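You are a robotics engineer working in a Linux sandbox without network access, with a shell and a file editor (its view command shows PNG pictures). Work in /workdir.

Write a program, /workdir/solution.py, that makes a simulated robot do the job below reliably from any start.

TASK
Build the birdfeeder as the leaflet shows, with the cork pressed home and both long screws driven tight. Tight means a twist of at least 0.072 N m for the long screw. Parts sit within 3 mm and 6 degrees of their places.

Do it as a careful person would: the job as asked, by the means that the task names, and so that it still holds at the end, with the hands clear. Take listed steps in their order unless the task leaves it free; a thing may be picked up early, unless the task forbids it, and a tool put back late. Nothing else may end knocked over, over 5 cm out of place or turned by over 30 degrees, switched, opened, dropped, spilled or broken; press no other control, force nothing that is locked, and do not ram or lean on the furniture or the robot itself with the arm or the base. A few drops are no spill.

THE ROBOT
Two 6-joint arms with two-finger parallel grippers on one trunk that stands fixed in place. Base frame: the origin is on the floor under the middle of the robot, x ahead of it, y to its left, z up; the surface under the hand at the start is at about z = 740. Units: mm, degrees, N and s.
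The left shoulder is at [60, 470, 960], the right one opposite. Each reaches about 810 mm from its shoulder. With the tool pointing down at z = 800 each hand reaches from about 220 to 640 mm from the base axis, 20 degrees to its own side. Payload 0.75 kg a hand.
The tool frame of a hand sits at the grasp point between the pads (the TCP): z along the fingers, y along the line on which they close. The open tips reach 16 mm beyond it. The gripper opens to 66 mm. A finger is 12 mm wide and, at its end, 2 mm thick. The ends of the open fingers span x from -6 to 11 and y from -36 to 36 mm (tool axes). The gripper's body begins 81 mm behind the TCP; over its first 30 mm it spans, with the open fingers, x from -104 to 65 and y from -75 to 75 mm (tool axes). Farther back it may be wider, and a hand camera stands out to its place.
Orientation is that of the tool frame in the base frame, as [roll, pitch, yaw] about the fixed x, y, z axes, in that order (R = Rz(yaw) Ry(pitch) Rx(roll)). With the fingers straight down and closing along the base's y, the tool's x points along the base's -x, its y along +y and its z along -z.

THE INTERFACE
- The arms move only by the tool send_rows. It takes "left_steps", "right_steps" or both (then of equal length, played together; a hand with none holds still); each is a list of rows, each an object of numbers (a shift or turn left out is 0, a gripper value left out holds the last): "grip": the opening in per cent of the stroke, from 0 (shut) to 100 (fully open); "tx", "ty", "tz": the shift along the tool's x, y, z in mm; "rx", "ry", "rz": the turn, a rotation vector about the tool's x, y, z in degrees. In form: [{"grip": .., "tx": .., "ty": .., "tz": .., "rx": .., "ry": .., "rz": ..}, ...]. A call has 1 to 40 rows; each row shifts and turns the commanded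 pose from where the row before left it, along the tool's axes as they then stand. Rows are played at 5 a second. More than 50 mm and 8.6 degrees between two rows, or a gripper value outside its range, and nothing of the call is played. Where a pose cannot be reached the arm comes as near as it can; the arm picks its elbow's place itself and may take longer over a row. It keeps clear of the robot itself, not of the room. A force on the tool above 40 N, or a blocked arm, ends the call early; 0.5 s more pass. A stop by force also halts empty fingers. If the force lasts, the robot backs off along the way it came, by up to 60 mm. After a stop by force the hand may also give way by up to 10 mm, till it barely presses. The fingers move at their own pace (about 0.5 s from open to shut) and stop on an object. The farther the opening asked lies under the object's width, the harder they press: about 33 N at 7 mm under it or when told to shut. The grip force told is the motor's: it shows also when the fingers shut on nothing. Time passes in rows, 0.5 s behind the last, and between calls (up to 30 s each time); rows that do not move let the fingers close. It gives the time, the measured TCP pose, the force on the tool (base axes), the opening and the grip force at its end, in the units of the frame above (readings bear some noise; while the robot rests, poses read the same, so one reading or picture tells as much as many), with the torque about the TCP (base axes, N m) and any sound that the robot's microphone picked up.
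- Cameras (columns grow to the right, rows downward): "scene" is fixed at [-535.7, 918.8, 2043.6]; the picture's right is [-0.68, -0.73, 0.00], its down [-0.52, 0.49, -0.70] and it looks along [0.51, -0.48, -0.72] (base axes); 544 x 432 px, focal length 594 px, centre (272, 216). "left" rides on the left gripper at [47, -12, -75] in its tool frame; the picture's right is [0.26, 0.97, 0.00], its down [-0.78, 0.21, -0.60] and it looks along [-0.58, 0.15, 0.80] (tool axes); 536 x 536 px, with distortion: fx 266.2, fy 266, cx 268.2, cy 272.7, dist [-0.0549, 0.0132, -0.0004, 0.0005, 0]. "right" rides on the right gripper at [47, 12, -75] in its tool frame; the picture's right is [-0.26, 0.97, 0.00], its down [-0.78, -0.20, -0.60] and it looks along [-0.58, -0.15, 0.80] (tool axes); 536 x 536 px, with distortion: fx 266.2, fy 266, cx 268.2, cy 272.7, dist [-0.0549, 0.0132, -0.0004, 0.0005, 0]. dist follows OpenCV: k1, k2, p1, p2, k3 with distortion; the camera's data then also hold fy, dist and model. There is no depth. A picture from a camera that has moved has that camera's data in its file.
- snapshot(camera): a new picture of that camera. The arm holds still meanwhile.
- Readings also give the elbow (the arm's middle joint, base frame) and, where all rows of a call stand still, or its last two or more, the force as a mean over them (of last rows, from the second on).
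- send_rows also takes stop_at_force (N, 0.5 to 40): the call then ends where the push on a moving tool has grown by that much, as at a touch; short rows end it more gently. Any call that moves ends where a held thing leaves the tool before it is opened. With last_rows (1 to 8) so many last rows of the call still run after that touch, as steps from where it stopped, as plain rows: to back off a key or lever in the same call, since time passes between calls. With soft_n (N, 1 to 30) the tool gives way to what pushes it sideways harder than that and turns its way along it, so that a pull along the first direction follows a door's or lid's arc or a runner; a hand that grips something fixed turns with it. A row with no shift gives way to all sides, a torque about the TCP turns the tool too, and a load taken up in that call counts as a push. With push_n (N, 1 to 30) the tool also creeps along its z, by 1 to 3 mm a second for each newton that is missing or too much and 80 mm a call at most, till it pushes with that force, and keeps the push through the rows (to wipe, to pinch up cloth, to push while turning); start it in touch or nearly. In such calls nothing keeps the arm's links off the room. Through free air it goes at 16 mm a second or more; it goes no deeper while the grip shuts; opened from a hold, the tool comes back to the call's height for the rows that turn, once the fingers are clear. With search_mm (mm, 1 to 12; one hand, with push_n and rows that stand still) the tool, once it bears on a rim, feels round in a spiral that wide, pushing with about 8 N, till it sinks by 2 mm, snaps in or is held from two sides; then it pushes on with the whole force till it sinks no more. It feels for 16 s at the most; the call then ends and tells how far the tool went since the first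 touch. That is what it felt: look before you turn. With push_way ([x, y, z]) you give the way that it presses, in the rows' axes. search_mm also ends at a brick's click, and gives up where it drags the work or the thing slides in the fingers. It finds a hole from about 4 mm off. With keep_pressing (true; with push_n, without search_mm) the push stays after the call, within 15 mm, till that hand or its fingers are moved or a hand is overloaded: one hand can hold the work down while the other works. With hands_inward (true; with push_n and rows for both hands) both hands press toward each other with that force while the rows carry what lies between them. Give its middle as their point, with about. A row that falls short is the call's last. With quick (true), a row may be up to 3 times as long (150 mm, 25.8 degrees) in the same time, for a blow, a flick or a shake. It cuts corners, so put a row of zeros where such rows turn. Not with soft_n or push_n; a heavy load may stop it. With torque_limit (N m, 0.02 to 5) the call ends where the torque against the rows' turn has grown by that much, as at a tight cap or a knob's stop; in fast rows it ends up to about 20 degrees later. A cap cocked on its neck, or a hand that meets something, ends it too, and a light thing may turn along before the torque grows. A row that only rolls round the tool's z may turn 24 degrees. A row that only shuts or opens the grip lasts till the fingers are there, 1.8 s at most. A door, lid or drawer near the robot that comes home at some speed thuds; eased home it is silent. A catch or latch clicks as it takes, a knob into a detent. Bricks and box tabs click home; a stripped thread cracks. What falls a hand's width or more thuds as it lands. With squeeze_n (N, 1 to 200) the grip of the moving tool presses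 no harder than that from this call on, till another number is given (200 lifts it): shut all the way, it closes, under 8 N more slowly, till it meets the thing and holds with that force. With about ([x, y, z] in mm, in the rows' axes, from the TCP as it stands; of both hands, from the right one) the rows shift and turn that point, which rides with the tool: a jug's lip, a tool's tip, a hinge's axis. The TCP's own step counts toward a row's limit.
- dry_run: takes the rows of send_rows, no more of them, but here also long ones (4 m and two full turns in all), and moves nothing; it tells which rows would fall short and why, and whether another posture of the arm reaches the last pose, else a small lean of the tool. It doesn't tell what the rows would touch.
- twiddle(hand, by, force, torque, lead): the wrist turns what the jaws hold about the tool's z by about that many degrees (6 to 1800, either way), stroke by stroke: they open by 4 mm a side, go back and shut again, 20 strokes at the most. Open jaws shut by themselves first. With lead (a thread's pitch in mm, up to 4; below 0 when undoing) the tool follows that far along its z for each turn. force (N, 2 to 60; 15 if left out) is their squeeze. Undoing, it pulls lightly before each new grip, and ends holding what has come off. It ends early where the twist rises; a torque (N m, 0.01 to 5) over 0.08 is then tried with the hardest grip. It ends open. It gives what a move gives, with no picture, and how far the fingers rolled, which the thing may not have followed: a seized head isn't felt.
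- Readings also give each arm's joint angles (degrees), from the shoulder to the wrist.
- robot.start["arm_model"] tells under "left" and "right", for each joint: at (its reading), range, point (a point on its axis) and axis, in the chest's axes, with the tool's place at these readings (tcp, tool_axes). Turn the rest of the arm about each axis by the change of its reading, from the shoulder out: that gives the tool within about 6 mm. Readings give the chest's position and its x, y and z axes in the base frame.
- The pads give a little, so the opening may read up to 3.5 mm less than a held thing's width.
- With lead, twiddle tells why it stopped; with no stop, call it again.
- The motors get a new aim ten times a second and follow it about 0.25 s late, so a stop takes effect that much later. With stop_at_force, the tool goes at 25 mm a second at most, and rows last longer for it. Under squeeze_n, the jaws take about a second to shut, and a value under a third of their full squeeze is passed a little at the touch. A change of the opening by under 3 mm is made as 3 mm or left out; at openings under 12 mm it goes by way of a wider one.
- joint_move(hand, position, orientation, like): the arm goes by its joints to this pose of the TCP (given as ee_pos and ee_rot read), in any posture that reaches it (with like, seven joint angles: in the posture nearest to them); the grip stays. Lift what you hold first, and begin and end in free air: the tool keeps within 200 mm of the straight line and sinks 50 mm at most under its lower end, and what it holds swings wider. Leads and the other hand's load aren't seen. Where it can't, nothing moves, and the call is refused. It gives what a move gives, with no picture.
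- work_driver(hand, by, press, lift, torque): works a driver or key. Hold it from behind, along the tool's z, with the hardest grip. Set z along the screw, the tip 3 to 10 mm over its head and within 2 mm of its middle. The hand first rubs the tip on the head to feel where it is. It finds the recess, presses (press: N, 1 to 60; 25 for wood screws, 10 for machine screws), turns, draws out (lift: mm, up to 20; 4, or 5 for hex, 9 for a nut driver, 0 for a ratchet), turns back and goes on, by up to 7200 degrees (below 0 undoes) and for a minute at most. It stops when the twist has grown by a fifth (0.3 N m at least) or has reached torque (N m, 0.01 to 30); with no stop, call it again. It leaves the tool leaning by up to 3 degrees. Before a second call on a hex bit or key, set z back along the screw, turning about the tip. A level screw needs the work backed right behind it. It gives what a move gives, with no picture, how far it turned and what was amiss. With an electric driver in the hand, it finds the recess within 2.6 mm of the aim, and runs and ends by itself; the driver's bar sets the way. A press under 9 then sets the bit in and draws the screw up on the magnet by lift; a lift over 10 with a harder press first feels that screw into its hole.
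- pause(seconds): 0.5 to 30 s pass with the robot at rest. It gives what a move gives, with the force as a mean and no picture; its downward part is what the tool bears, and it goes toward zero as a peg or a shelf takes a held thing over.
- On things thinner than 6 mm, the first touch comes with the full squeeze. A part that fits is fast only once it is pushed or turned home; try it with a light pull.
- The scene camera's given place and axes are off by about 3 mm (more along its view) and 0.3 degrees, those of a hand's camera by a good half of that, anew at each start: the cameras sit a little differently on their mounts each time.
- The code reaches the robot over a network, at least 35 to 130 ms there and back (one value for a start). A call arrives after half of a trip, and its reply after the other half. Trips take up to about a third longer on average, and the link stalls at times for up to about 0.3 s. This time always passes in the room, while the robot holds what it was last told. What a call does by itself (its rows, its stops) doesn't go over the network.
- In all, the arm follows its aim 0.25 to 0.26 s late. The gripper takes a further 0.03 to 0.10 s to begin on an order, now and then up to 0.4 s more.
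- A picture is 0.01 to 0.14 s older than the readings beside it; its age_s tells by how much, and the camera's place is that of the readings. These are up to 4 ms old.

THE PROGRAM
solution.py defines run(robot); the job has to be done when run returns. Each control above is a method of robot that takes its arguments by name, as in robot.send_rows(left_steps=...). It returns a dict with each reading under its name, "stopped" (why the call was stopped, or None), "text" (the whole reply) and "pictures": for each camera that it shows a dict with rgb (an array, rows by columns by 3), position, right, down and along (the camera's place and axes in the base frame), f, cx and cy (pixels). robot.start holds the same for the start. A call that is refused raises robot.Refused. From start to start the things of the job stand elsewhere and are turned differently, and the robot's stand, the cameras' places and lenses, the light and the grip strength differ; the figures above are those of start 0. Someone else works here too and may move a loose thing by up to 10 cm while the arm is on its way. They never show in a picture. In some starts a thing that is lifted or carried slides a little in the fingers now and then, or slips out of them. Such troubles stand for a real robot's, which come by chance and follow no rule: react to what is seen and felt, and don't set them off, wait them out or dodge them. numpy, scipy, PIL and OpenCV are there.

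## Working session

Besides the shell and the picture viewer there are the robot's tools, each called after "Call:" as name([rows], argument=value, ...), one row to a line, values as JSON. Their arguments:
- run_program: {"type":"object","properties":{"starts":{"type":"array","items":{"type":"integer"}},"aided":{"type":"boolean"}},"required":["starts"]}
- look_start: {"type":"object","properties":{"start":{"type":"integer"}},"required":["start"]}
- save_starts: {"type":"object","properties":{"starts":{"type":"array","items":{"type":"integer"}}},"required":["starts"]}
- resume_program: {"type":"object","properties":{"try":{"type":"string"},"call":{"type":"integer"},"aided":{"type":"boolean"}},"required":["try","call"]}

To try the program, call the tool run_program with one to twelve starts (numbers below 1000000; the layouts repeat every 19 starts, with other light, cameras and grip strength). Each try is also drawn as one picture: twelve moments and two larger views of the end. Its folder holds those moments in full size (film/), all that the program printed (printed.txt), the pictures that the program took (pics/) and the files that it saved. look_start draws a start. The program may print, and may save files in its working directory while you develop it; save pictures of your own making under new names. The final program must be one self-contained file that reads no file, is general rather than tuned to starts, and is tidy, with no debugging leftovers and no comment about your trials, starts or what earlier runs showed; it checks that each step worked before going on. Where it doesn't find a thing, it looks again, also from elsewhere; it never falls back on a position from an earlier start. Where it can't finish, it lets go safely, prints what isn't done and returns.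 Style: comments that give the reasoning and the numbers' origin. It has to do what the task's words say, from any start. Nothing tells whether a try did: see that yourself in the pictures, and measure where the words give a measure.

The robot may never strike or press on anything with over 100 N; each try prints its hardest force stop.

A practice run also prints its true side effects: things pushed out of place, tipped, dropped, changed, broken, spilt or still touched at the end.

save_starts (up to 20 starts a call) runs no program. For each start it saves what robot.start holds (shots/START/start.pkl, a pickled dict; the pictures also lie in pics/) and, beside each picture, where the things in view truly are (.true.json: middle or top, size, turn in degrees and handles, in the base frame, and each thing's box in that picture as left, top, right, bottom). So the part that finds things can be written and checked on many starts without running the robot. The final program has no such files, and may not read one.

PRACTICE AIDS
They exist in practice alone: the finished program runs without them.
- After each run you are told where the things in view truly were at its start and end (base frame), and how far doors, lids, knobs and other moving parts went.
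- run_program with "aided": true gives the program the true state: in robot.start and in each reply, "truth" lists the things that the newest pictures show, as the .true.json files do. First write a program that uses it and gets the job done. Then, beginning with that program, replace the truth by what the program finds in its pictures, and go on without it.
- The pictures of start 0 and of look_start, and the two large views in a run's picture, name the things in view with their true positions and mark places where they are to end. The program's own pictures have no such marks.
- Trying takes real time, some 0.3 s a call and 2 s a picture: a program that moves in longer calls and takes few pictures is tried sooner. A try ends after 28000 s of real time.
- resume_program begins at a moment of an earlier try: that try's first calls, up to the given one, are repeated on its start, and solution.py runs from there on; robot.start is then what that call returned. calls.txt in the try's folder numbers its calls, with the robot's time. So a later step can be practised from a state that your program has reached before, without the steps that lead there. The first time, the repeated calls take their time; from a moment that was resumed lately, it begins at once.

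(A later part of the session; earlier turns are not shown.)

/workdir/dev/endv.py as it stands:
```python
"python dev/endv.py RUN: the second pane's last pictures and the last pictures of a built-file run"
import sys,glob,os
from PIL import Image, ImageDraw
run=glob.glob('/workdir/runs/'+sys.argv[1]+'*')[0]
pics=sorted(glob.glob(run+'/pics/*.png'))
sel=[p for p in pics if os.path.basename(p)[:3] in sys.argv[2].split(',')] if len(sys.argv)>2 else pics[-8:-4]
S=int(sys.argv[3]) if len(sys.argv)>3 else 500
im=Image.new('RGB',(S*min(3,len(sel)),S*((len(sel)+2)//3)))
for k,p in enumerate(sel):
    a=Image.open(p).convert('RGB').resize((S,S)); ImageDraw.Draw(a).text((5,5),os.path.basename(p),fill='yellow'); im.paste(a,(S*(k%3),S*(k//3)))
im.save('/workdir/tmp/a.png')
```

```bash
cd /workdir; ls runs/067_start227/pics/*.png | sed 's/.*\///' | sed -n 40,110p | tr '\n' ' '; echo; sed -n 120,175p runs/067_start227/calls.txt | awk '{printf "%s:%s:%s ",$1,$2,substr($4,1,4)}'; echo; grep -l "left the tool" runs/*/printed.txt | wc -l; grep -h "left the tool" runs/*/printed.txt | cut -d: -f1 | sort | uniq -c; ls runs | wc -l
```

```text
125_right.png 128_left.png 129_right.png 133_left.png 134_right.png 139_left.png 140_right.png 145_left.png 147_left.png 156_left.png 163_left.png 164_right.png 166_left.png 167_right.png 169_left.png 170_right.png 174_left.png 175_right.png 178_left.png 179_right.png 184_left.png 185_right.png 190_left.png 192_left.png 196_left.png 201_left.png 203_left.png 205_left.png 207_left.png 210_left.png 212_left.png 214_left.png 216_left.png 220_left.png 223_left.png 225_left.png 227_left.png 229_left.png 231_left.png 234_left.png 236_left.png 238_left.png 240_left.png 242_left.png 245_left.png 248_right.png 250_left.png 252_left.png 254_left.png 256_left.png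 258_left.png 261_left.png 263_left.png 265_left.png 268_left.png 270_left.png 272_left.png 275_left.png 277_left.png 279_left.png 281_left.png 283_left.png 285_left.png 287_left.png 290_left.png 293_left.png 295_right.png 297_right.png 299_left.png 301_left.png 303_left.png 
120:307.5:join 121:312.3:send 122:314.8:send 123:315.6:send 124:317.8:send 125:318.8:send 126:321.8:send 127:321.8:snap 128:322.8:join 129:331.4:send 130:332.8:send 131:340.9:send 132:346.3:send 133:346.4:snap 134:346.5:snap 135:349.5:send 136:349.6:snap 137:349.6:snap 138:354.0:send 139:354.1:snap 140:354.2:snap 141:357.2:send 142:360.8:send 143:360.9:snap 144:361.0:snap 145:363.7:send 146:367.5:send 147:367.5:snap 148:367.6:snap 149:369.1:send 150:371.0:send 151:374.1:send 152:375.7:send 153:375.8:snap 154:375.9:snap 155:377.6:join 156:386.2:send 157:392.4:send 158:392.4:snap 159:395.8:send 160:395.8:snap 161:399.3:send 162:400.2:send 163:403.2:send 164:403.3:snap 165:406.0:send 166:406.8:join 167:409.8:send 168:409.9:snap 169:413.1:send 170:413.3:snap 171:417.9:send 172:418.0:snap 173:424.5:send 174:424.6:snap 175:428.2:send 
16
      3 the base
      6 the gable
      1 the hanger
      3 the perch
      3 the roof
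227
```

View /workdir/runs/067_start227/film.png

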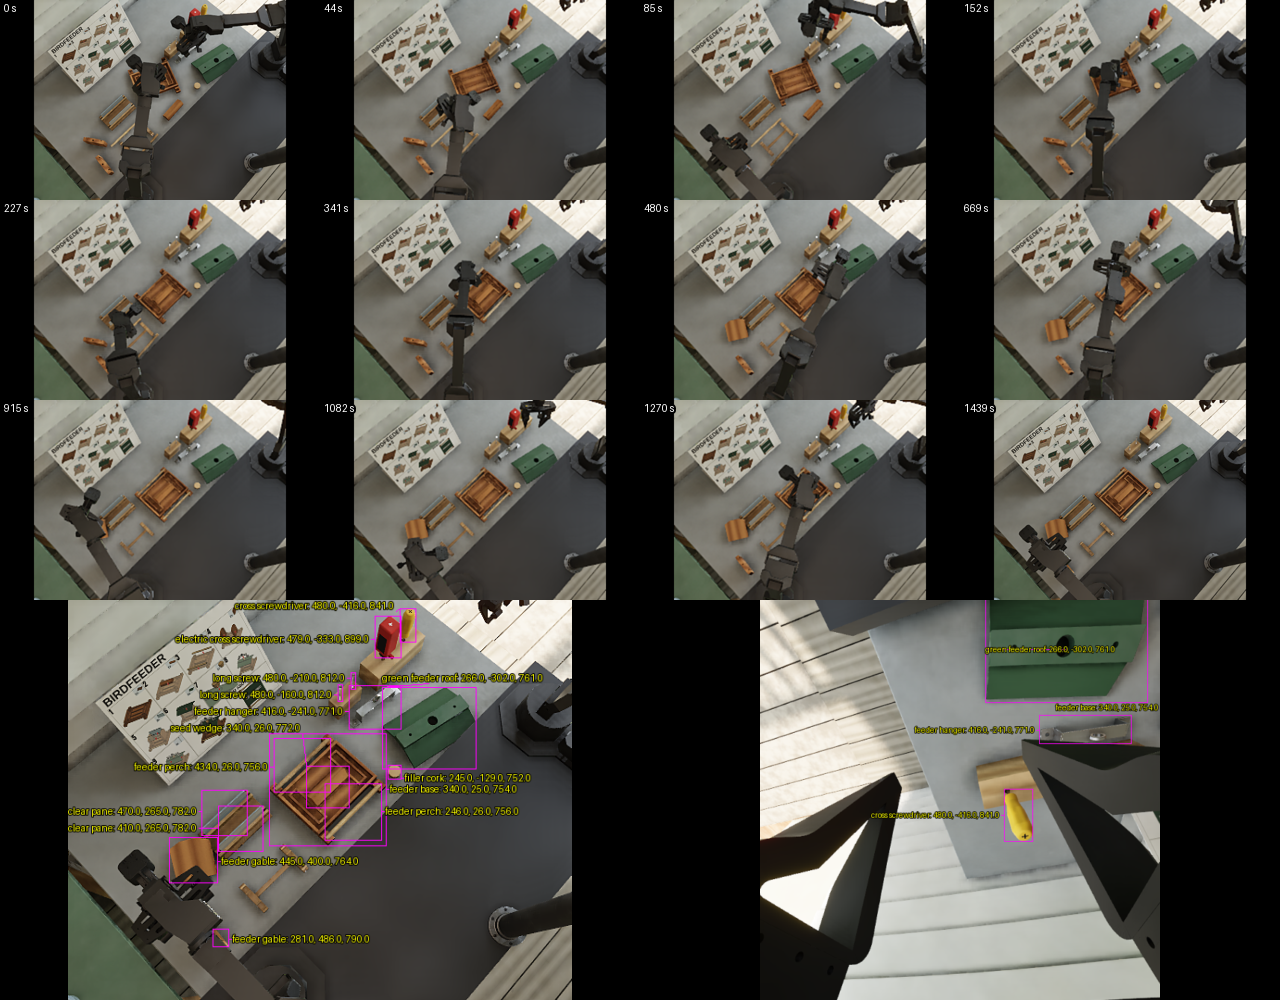

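```bash
cd /workdir; for f in $(grep -l "left the tool" runs/*/printed.txt); do r=$(dirname $f); echo "$r | $(grep -m1 'left the tool' $f | cut -c1-90) | $(grep -E 'built|Stopped|stopped by' $f | cut -c1-50)"; [ -f $r/notes.txt ] && grep -B4 -m1 "left the tool" $r/notes.txt | cut -c1-110 | head -4; done
```

```text
runs/028_start69 | the base: the left arm was stopped: stopped in row 1 (left hand): the held thing left the  | stopped by cfg
 37  134   settle [-1.36 2.59 -2.02]
 38  136   settle [-0.65 1.5 -1.49]
 39  140   settle [ 0.89 -0.68 -0.2 ]
 40  141 grip wedge 29.60 [ 0.1  0.04 -7.77 -0.12 -0.61 0. ]
runs/028_start71 | the perch: the left arm was stopped: stopped in row 18 (left hand): the held thing left th | stopped by cfg
173  442   settle [ 2.4 -0.8  0.75]
174  445   settle [ 1.19 -0.6 -0.18]
175  446 grip perch 10.50 [-0.16 0.84 0.41 0.15 -0.04 0.02]
177  449   see l perch  182 [-0.  0.05 -0.1 -0.  0.2  0.24]
runs/028_start74 | the gable: the left arm was stopped: stopped in row 10 (left hand): the held thing left th | Stopped: gave up on the gable. Not done: fitting t
169  396   settle [-0.04 0.85 -0.81]
170  400   settle [ 0.37 -0.35 -0.96]
171  401 grip gable 17.50 [-1.55 0.33 0.76 -0.02 -0.5 -0. ]
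173  404   see l gable  291 [ 0.09 1.3 -0.11 0.32 -0.17 -0.58]
runs/030_start85 | the perch: the left arm was stopped: stopped in row 3 (left hand): the held thing left the | stopped by cfg
175  417   settle [1.04 0.39 3.17]
176  419   settle [0.31 0.44 1.86]
177  421   settle [-0.1 -0.23 1.49]
179  424 grip perch 9.60 [ 0.4  0.51 -1.25 -0.28 -0.11 0.04]
runs/030_start88 | the gable: the left arm was stopped: stopped in row 10 (left hand): the held thing left th | stopped by cfg
216  525   settle [ 0.3 -0.72 -0.61]
217  529   settle [-1.16 0.46 -1.19]
218  530 grip gable 17.40 [-0.89 -0.81 1.08 0.14 -0.08 0.13]
220  533   see l gable  244 [-0.45 -0.36 0.22 -0.12 0.22 -0.11]
runs/041_start116 | the gable: the left arm was stopped: stopped in row 5 (left hand): the held thing left the | The birdfeeder is built.
183  471   settle [-0.99 -1.4 -0.67]
184  476   settle [ 0.35 -0.08 -0.63]
185  477 grip gable 17.50 [-0.55 0.12 0.48 0.02 0.02 -0.17]
187  480   see l gable  263 [-0.91 -0.24 0.74 -0.2  0.45 -0.45]
runs/042_start122 | the roof: the right arm was stopped: stopped in row 8 (right hand): the held thing left th | The birdfeeder is built.
293  693   slide roof 437 216 [6. 0.]
293  693   settle [-0.37 -1.14 0.79]
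294  696   settle [ 1.12 0.78 -0.68]
295  698 grip roof 43.30 [ 2.18 1.99 -0.97 -0.41 0.03 0.17]
runs/043_start133 | the gable: the left arm was stopped: stopped in row 8 (left hand): the held thing left the | The birdfeeder is built.
179  426   settle [-0.05 -0.01 0.2 ]
181  431   settle [-0.68 -0.12 -0.55]
182  432 grip gable 17.40 [ 0.34 -0.22 0.61 -0.01 0.02 -0.14]
184  435   see l gable  307 [-0.81 0.05 0.31 -0.23 0.75 -0.23]
runs/043_start137 | the roof: the right arm was stopped: stopped in row 8 (right hand): the held thing left th | The birdfeeder is built.
309  780   settle [ 1.5 -0.87 0.34]
310  783   settle [-0.67 -1.49 0.33]
311  785 grip roof 43.30 [-0.89 -0.93 -1.75 0.02 0.18 -0.19]
313  788   see r roof  814 [ 0.36 0.33 -0.02 0.07 -0.17 -0.06]
runs/054_start144 | the gable: the left arm was stopped: stopped in row 8 (left hand): the held thing left the | The birdfeeder is built.
198  486   settle [-0.37 -0.03 0.77]
199  490   settle [ 0.5 -0.42 -0.5 ]
200  491 grip gable 17.40 [-0.51 -0.52 0.27 -0.09 -0.08 0.13]
202  494   see l gable  361 [-0.64 0.1 -0.29 -0.01 0.48 0.11]
runs/054_start147 | the base: the left arm was stopped: stopped in row 8 (left hand): the held thing left the  | Stopped: gave up on the wedge. Not done: fitting t
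 40  129   settle [ 2.38 -1.11 -0.44]
 41  133   settle [ 0.67 0.36 -0.97]
 42  134 grip wedge 39.20 [-0.23 -0.19 0.61 0.14 0.14 -0.09]
 44  137   see l wedge  513 [-0.54 0.37 0.58 1.54 0.66 0.02]
runs/054_start148 | the base: the left arm was stopped: stopped in row 7 (left hand): the held thing left the  | The birdfeeder is built.
 36  116   slide wedge 319 215 [-6. -0.]
 36  116   settle [ 0.21 1.85 -1.09]
 37  120   settle [-0.39 -0.48 -0.44]
 38  122 grip wedge 38.90 [-0.65 -0.54 0.15 -0.01 0.11 0. ]
runs/056_start167 | the roof: the right arm was stopped: stopped in row 11 (right hand): the held thing left t | The birdfeeder is built.
283  692   slide roof 432 222 [-6. -0.]
283  692   settle [-1.54 -2.26 -0.8 ]
284  695   settle [1.77 0.04 0.2 ]
285  697 grip roof 43.30 [ 0.76 2.15 -1.86 -0.36 0.3 -0.17]
runs/059_start181 | the perch: the left arm was stopped: stopped in row 1 (left hand): the held thing left the | The birdfeeder is built.
100  268   settle [-2.49 0.41 -1.54]
101  271   settle [-0.  0.26 0.05]
102  272 grip perch 10.60 [ 0.2 -0.08 -0.15 0.07 0.06 -0.13]
104  275   see l perch  0 [0. 0. 0. 0. 0. 0.]
runs/065_start220 | the hanger: the right arm was stopped: stopped in row 7 (right hand): the held thing left  | The birdfeeder is built.
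359  862   settle [-0.47 1.18 -0.59]
360  866   settle [-0.21 0.16 1.87]
361  868   settle [ 0.01 -0.6 -0.6 ]
362  869 grip hanger 24.80 [-0.39 0.28 0.48 -0.04 0.03 -0.03]
runs/067_start227 | the gable: the left arm was stopped: stopped in row 8 (left hand): the held thing left the | Stopped: gave up on the gable. Not done: fitting t
```

```bash
cd /workdir; python dev/endv.py 067_start227 192,196,201,203,205,207 440; cat src/f_hand.py; sed -n 140,300p src/k_plan.py
```

```text
# ----------------------------------------------------------------------------
# Driving an arm.
# ----------------------------------------------------------------------------
class Trouble(Exception):
    """A step did not work out; it may be tried again."""


DOWN = np.diag([-1.0, 1, -1])
FAST, STEADY, SLOW = 34.0, 12.0, 3.0  # mm a row


def facing(yaw, pitch=0.0, roll=0.0):
    """Tool axes: fingers down, camera looking along the yaw; the pitch swings the fingers that way."""
    return turn(EZ, yaw) @ turn(EY, -pitch) @ turn(EX, roll) @ DOWN


def size_of(step):
    """A step's length in mm, where the 8.6 degrees allowed to a row count as its 50 mm."""
    twist = to_twist(step)
    return max(np.linalg.norm(twist[:3]), np.linalg.norm(twist[3:]) / DEG * 50 / 8.6)


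def shifts(steps):
    """Rows that shift the tool along its own axes."""
    return [dict(zip(('tx', 'ty', 'tz'), step.tolist())) for step in steps]


class Hand(Arm):
    """Each joint is a spring with friction. It trails its aim by a sag, in proportion to gravity's
    torque, and by a band in the direction of travel. Both are added to the aims beforehand; the
    figures are from slow moves to and fro. A millimetre of scatter on each axis remains. A third of it
    belongs to the posture: that share of each free move's error goes into the trim."""
    SAG = np.array([0, 0.16, 0.17, 0.8, 0.31, 0])           # degrees per N m
    BAND = np.array([0.28, 0.12, 0.43, 0.12, 0.11, 0.32])   # degrees; the shoulder's grows with its load

    def __init__(self, bench, name):
        super().__init__(bench.belief, name, bench.robot.start)
        self.bench, self.grasp, self.squeeze = bench, None, 0.0
        self.aim, self.trim = None, np.zeros(3)              # the commanded pose, while it is known
        self.played = 0                                      # rows since it was last told outright
        self.shyness = 4.5                                   # mm; the robot keeps its aim at least so far off the stand

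    def lag(self, q, way):
        T, points, axes = self.links(q)
        weights = [((points[1] + points[2]) / 2, 0.8, 2), ((points[2] + points[3]) / 2, 0.6, 3), (apply(T, (0, 0, -120)), 0.9, 6)]
        if self.held:
            weights.append((apply(T @ self.held.T, self.held.shape.middle), self.held.kind.mass, 6))
        torque = np.zeros(6)
        for at, mass, joints in weights:
            arm = at - points[:joints]
            torque[:joints] += 9.81e-3 * mass * (axes[:joints, 1] * arm[:, 0] - axes[:joints, 0] * arm[:, 1])
        return (self.BAND + np.r_[0, 0.09 * abs(torque[1]), np.zeros(4)]) * way - self.SAG * torque

    def aim_for(self, q, way=0):
        return shifted(self.links(q + self.lag(q, way))[0], self.trim)

    def play_of(self, deviations):
        """The covariance of the held thing's pose, if it shifts and turns between the pads by these deviations."""
        return scatter_about(inv(self.held.T) @ pose(self.grasp.contact), deviations)

    def grip_of(self, width):
        return float(np.clip(width / OPENING * 100, 0, 100))

    def send(self, rows, **options):
        """Where the robot stops, cuts a row short or presses by itself, its commanded pose is no longer known."""
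        aim, self.aim, self.played = self.aim, None, self.played + len(rows)
        reply = self.bench.call('send_rows', **{self.name + '_steps': rows}, **options)
        if not (options or reply['stopped'] or 'out of reach' in reply['text']):
            self.aim = aim
        return reply

    def resume(self):
        """Makes the commanded pose known: rows only tell changes, a joint move tells the pose itself."""
        aim = self.aim_for(self.q)
        try:
            self.bench.call('joint_move', hand=self.name, position=aim[:3, 3].tolist(), like=np.insert(self.q, 2, 0).tolist(),
                            orientation=Rotation.from_matrix(aim[:3, :3]).as_euler('xyz', degrees=True).tolist())
            self.aim, self.played = aim, 0
        except Trouble:
            note('resume refused')  # DEV
            self.aim, self.played = aim if self.aim is None else self.aim, math.inf

    def play(self, aims, width=None):
        """Sends the commanded poses as rows. A stop, by force or because a held thing is lost, is trouble."""
        if self.aim is None:
            self.resume()
        rows = []
        for aim in aims:
            for left in range(math.ceil(size_of(inv(self.aim) @ aim) / 48 + 1e-9), 0, -1):
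                twist = to_twist(inv(self.aim) @ aim) / left
                rows.append(dict(zip(('tx', 'ty', 'tz', 'rx', 'ry', 'rz'), np.r_[twist[:3], twist[3:] / DEG].tolist())))
                self.aim = self.aim @ from_twist(twist)
        if width is not None:
            rows[0]['grip'] = self.grip_of(width)
        for first in range(0, len(rows), 40):
            reply = self.send(rows[first:first + 40])
            if reply['stopped']:
                raise Trouble(f"the {self.name} arm was stopped: {reply['stopped']}")

    def run(self, rows, width=None, touch=False):
        """Plays joint angles, a row each. The last row takes the band away again, or the joints would creep on.
        Over hundreds of rows the robot's sum of them drifts from ours, so in free air it is set right now and then."""
        if self.played > 150 and not touch:
            self.resume()
        self.trim = self.trim * math.exp(-np.linalg.norm(rows[-1] - self.q) / 30)
        way, aims = np.zeros(6), []
        for before, q in zip([self.q, *rows], rows):
            way = np.clip(way + (q - before) / 0.08, -1, 1)
            aims.append(self.aim_for(q, way))
        self.play(aims + [aims[-1]] * 2 + [self.aim_for(rows[-1])], width)
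        if not touch:
            self.trim = self.trim + np.clip((self.links(rows[-1])[0] - self.links(self.q)[0])[:3, 3], -3, 3) / 3

    def follow(self, path, speed, width=None, touch=False):
        """Runs along joint waypoints, easing in and out."""
        path = np.vstack([self.q, path])
        poses = [self.links(q)[0] for q in path]
        steps = [max(size_of(inv(a) @ b), 5 * np.abs(dq).max()) for a, b, dq in zip(poses, poses[1:], np.diff(path, axis=0))]
        length = np.r_[0, np.cumsum(steps)]
        t = np.linspace(0, 1, 3 + math.ceil(1.5 * length[-1] / speed))[1:]
        self.run(np.stack([np.interp(length[-1] * t * t * (3 - 2 * t), length, joint) for joint in path.T], 1), width, touch)

    def trace(self, poses):
        """Goes slowly from pose to pose, with a row's rest at each so that no corner is cut."""
        rows = [self.q]
        for start, goal in zip([self.pose(), *poses], poses):
            count = 2 if np.linalg.norm((goal - start)[:2, 3]) < 3 else 3
            twist = to_twist(inv(start) @ goal)
            rows += [self.joints_for(start @ from_twist(twist * min(k / count, 1)), 1.0) for k in range(1, count + 2)]
        if any(q is None for q in rows):
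            raise Trouble(f'the {self.name} arm cannot reach')
        self.run(rows[1:], touch=True)

    def straight(self, start, goal, margin=1.0):
        """Joint waypoints along a straight line of the true tool, or None."""
        twist = to_twist(inv(start) @ goal)
        count = 1 + int(size_of(from_twist(twist)) / 12)
        path = [self.joints_for(start @ from_twist(twist * (k + 1) / count), margin) for k in range(count)]
        return None if any(q is None for q in path) else path

    def standoff(self, T, by):
        """The pose drawn back along the fingers and, where that is out of reach, toward the camera's side."""
        poses = (T @ pose((aside, 0, -by)) for aside in (0, 10, 20, 40, 70) if aside < by)
        return next((back for back in poses if self.joints_for(back) is not None), None)

    def go(self, goal, speed=STEADY, width=None, touch=False):
        path = None if goal is None else self.straight(self.pose(), goal)
        if path is None:
            raise Trouble(f'the {self.name} arm cannot reach')
        self.follow(path, speed, width, touch)

    def firm_way(self, point=TIP):
        """The way to aim so that the springy joints press the point straight down; both in the tool's axes."""
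        T, points, axes = self.links(self.q)
        moves = np.cross(axes, apply(T, point) - points)
        return T[:3, :3].T @ unit(-(self.SAG * moves[:, 2]) @ moves)

    def withdraw(self, by):
        """A shift in the tool's axes, after a call that has moved the commanded pose by itself."""
        self.aim = None
        self.send(shifts([by / 3] * 3))

    def retreat(self, goal, speed=STEADY):
        """A shift away from the work. Where it is out of reach, the robot goes as far as it can."""
        path = self.straight(self.pose(), goal)
        if path is None:
            self.withdraw((inv(self.pose()) @ goal)[:3, 3])
        else:
            self.follow(path, speed, touch=True)

    def back_off(self, *distances):
        """Draws the fingers back by the first of the distances that is within reach."""
        backs = [self.standoff(self.pose(), by) for by in distances] + [self.pose() @ pose(-distances[-1] * EZ)]
        self.retreat(next(back for back in backs if back is not None))

    def open_to(self, width):
        self.send([{'grip': self.grip_of(width)}])
        self.T, self.entry, self.seat, self.likeness, self.short = T, entry, seat, likeness, short
        self.cost, self.kept = cost, kept


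def strain(hand, T):
    """A cost for a stretched arm, which sags, and for a wrist near straight or far rolled, which swings."""
    span = np.linalg.norm(T[:3, 3] - WRIST * T[:3, 2] - hand.shoulder)
    q = hand.joints_for(T) if span < REACH + 5 else None
    if q is None:
        return math.inf
    return (max(span - 550, 0) / 30) ** 2 + (max(30 - q[4], 0) / 12) ** 2 + (max(abs(q[3]) - 60, 0) / 30) ** 2


def lift_of(thing):
    """The first move with a thing: up, right out of the feeder if it sticks in that, and outward too if it
    lies at the stand's edge."""
    kind, lift = thing.kind, thing.kind.lift
    if isinstance(thing.parent, Thing) and thing.parent.kind is BASE:
        lift = max(SEATS[kind][0][2, 3] + kind.entry + 10 - thing.T[2, 3], 25)
    return lift * EZ + max(195 - thing.pose()[0, 3], 0) * EX


class Planner:
    """For one hand, in the room as it is; the other arm will make way."""

    def __init__(self, bench, hand, thing):
        self.hand, self.thing, self.memory = hand, thing, {}
        self.before, self.after = bench.space(hand, postures=[]), bench.space(hand, [thing], postures=[])

    def crowding(self, space, legs):
        """legs: (tool pose or None, opening, load)."""
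        cost = 0.0
        for T, width, load in legs:
            q = None if T is None else self.hand.joints_for(T)
            cost += math.inf if q is None else space.crowding(q, width, load)
            if cost == math.inf:
                break
        return cost

    def taking(self, grasp):
        if grasp not in self.memory:
            hand, T = self.hand, self.thing.pose() @ grasp.T
            cost = self.crowding(self.before, [(T, grasp.opening, ())] + [
                (hand.standoff(T, grasp.depth + more), width, ())
                for more, width in ((0, grasp.opening), (LOOK / 2, (grasp.opening + OPENING) / 2), (LOOK, OPENING))])
            if cost < math.inf:
                lifted = shifted(T, lift_of(self.thing))
                cost += self.crowding(self.after, [(lifted, grasp.size, ())]) + max(strain(hand, lifted) - strain(hand, T), 0)
            self.memory[grasp] = cost
        return self.memory[grasp]

    def candidates(self, odd, limit):
        """(Cost, grasp) for the grasps within reach; of the odd ones only the 25 that take the thing best."""
        costs = [(grasp.cost + strain(self.hand, self.thing.pose() @ grasp.T), grasp) for grasp in grasps(self.thing.kind, odd)]
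        costs = sorted((option for option in costs if option[0] < limit), key=lambda option: option[0])
        if not odd:
            return costs
        kept = []
        for cost, grasp in costs:
            if cost < limit and cost + self.taking(grasp) < limit:
                kept = sorted(kept + [(cost, grasp)], key=lambda option: option[0] + self.taking(option[1]))[:25]
                limit = kept[-1][0] + self.taking(kept[-1][1]) if len(kept) == 25 else limit
        return kept

    def placing(self, grasp, held, goal):
        # A thing that is already held, and lower than was meant, has to go somewhere: it may drop 3 mm.
        T = shifted(goal.T @ held, (goal.short + 3 * (self.hand.held is self.thing)) * EZ)
        key = (np.rint(T[:3] * (20, 20, 20, 1)) + 0.0).tobytes()
        if key not in self.memory:
            opening, load = min(grasp.opening, grasp.size + 10), [(self.thing.shape, inv(held))]
            legs = [(T, opening, ()), (shifted(goal.T @ held, (goal.entry + HOVER) * EZ), grasp.size, load)]
            if not goal.kept:
                legs.append((self.hand.standoff(T, grasp.depth + 10), opening, ()))
            self.memory[key] = self.crowding(self.after, legs)
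            if goal.seat is not None and self.thing.kind in STROKES:
                start, tool = goal.T @ inv(goal.likeness), goal.likeness @ held
                self.memory[key] += min(max(strain(self.hand, start @ move @ tool) for move in stroke(self.thing.kind, sign))
                                        for sign in SIGNS) / 2
        return self.memory[key]


def plan(bench, thing, goals, limit):
    """The hand, grasp and goal of least cost, or None. A thing that is held already keeps its grasp. The
    odd grasps come in where the usual ones cost over 10, and ten times as many where none takes the thing."""
    holder = thing.parent if thing.parent in bench.hands else None
    planners, best = [Planner(bench, hand, thing) for hand in ([holder] if holder else bench.hands)], None
    for odd in (0, 2000, 20000):
        options = []
        for planner in planners:
            hand = planner.hand
            for cost, grasp in [(0, hand.grasp)] if holder else planner.candidates(odd, limit):
                held = inv(thing.T) if holder else grasp.T
                for goal in goals:
                    if goal.seat is None or not grasp.rough:
                        hover = shifted(goal.T @ held, (goal.entry + HOVER) * EZ)
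                        swing = angle_between(hover[:3, 0], (thing.pose() @ held)[:3, 0]) / 400
                        options.append((cost + goal.cost + strain(hand, hover) + swing, planner, grasp, held, goal))
        for cost, planner, grasp, held, goal in sorted(options, key=lambda option: option[0]):
            if cost >= limit:
                break
            cost += 0 if holder else planner.taking(grasp)
            if cost < limit:
                cost += planner.placing(grasp, held, goal)
            if cost < limit:
                best, limit = (planner.hand, grasp, goal), cost
        if holder or limit <= 10 or odd and options:
            break
    if best: note('plan', thing.kind.name, best[0].name, 'cost', float(limit), 'grasp', tw(inv(DOWN_T) @ best[1].T)[3:], 'odd' * (best[1] not in grasps(thing.kind, 0)), 'goal', best[2].T[:3, 3], yaw_of(best[2].T), best[2].short)  # DEV
    return best


def watch_points(bench, watcher, thing, T, anchor, postures=None):
    """(The doubt in mm that it leaves, joint angles), best first, for each place from which a hand's camera
    shows a thing at the pose T against the anchor that it goes into. If the other hand holds the thing,
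    that one will take up the postures, and its own picture counts too."""
    hand = bench.other(watcher)
    space = bench.space(watcher, postures=postures)
    tool = T @ inv(thing.T) if postures else hand.pose()
    others = [(t.shape, t.pose()) for t in bench.things
              if t is not thing and t is not anchor and np.linalg.norm((t.pose() - T)[:2, 3]) < 280]
    subjects = [(thing.shape, T), (anchor.shape, anchor.pose())]
    # What counts is the end that goes in. But of a screw in its hole only the head shows, at a known height.
    sunk = thing.kind is SCREW and not postures
    corners = apply(T, thing.shape.corners)
    heights = corners[:, 2] * (-1 if sunk else 1)
    foot = corners[heights < heights.min() + 7]
    moves = np.vstack([np.c_[np.eye(3), -skew(point)] * [[1], [1], [0.5]] for point in foot]) / math.sqrt(len(foot))

    def information(point, gripper):
        back, doubt = inv(point.pose()), 0
        for (shape, at), other in zip(subjects, subjects[::-1]):
            rows = point.visible(shape, back @ at, [(s, back @ To) for s, To in others + gripper + [other]], stride=3)
            weight = np.diag((spread((5, 5, 0.1), 0.01) if sunk and shape is thing.shape else spread(5, 5)) ** -2.0)
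            if len(rows) > 3:
                edges = Edges(point.lens, rows, back @ at, 3 * shape.step)
                # Some 0.4 of the edges in sight are found, and too few make no match.
                weight = weight + edges.J.T @ (edges.weights(0.4)[:, None] * edges.J) * (4 * 0.4 * edges.share.sum() > FEWEST)
            doubt = doubt + adjoint(at) @ np.linalg.inv(weight) @ adjoint(at).T
        return np.linalg.inv(doubt)

    own = information(Viewpoint(hand, postures[0], hand.width), []) if postures else 0
    point, camera = Viewpoint(watcher, watcher.q, OPENING), watcher.camera_on_hand()
    # The picture is freest some 12 degrees above its middle.
    sight = camera[:3, :3] @ (0, -math.sin(12 * DEG), math.cos(12 * DEG))
    candidates = [watcher.q] + [
        watcher.joints_for(pose(foot.mean(0) + 10 * EZ, facing(yaw, pitch)) @ pose(-distance * sight - camera[:3, 3]), margin=8)
        for yaw, pitch, distance in itertools.product(range(0, 360, 30), (15, 33, 50), (145, 175) if sunk else (180, 250, 320))]
    rated = []
    for point.q in candidates:
        if point.q is not None and point.q[4] > 15 and space.room(point.q, OPENING, enough=30) >= (30 if postures else BERTH):
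            doubt = moves @ np.linalg.inv(own + information(point, [(hand.gripper(), tool)])) @ moves.T
            effort = 1 + np.abs(point.q - watcher.q).max() / 1000 + 0.15 * (point.q is not watcher.q)
            rated.append(((math.sqrt(np.trace(doubt)) + 0.15) * effort, point.q))
    note('watch', watcher.name, len(rated), np.sort([r[0] for r in rated])[:3])  # DEV
    return sorted(rated, key=lambda rating: rating[0])
```

View /workdir/tmp/a.png

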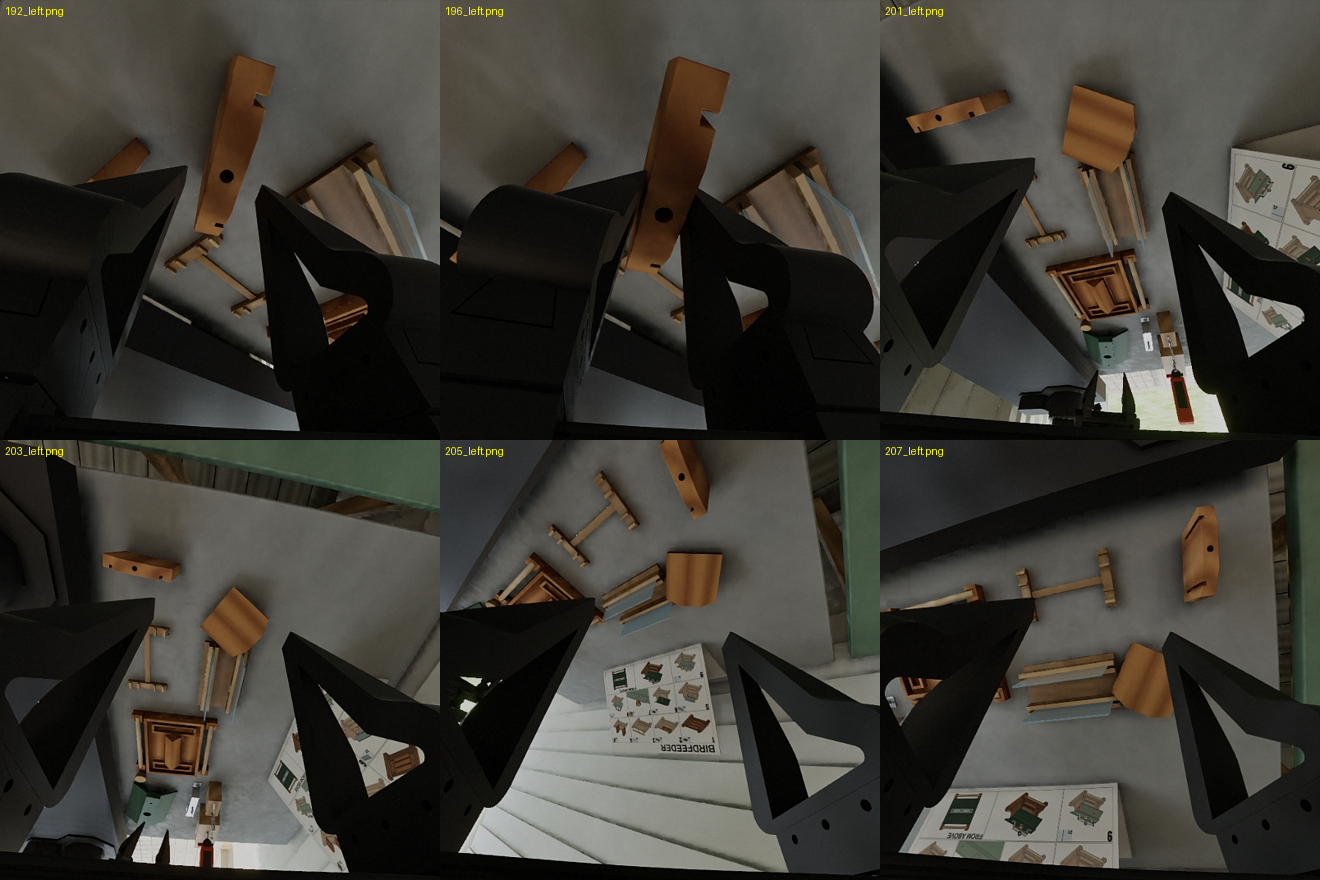

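```bash
cd /workdir
cmp solution.py bak/solution_067.py
```

```text
(no output)
```

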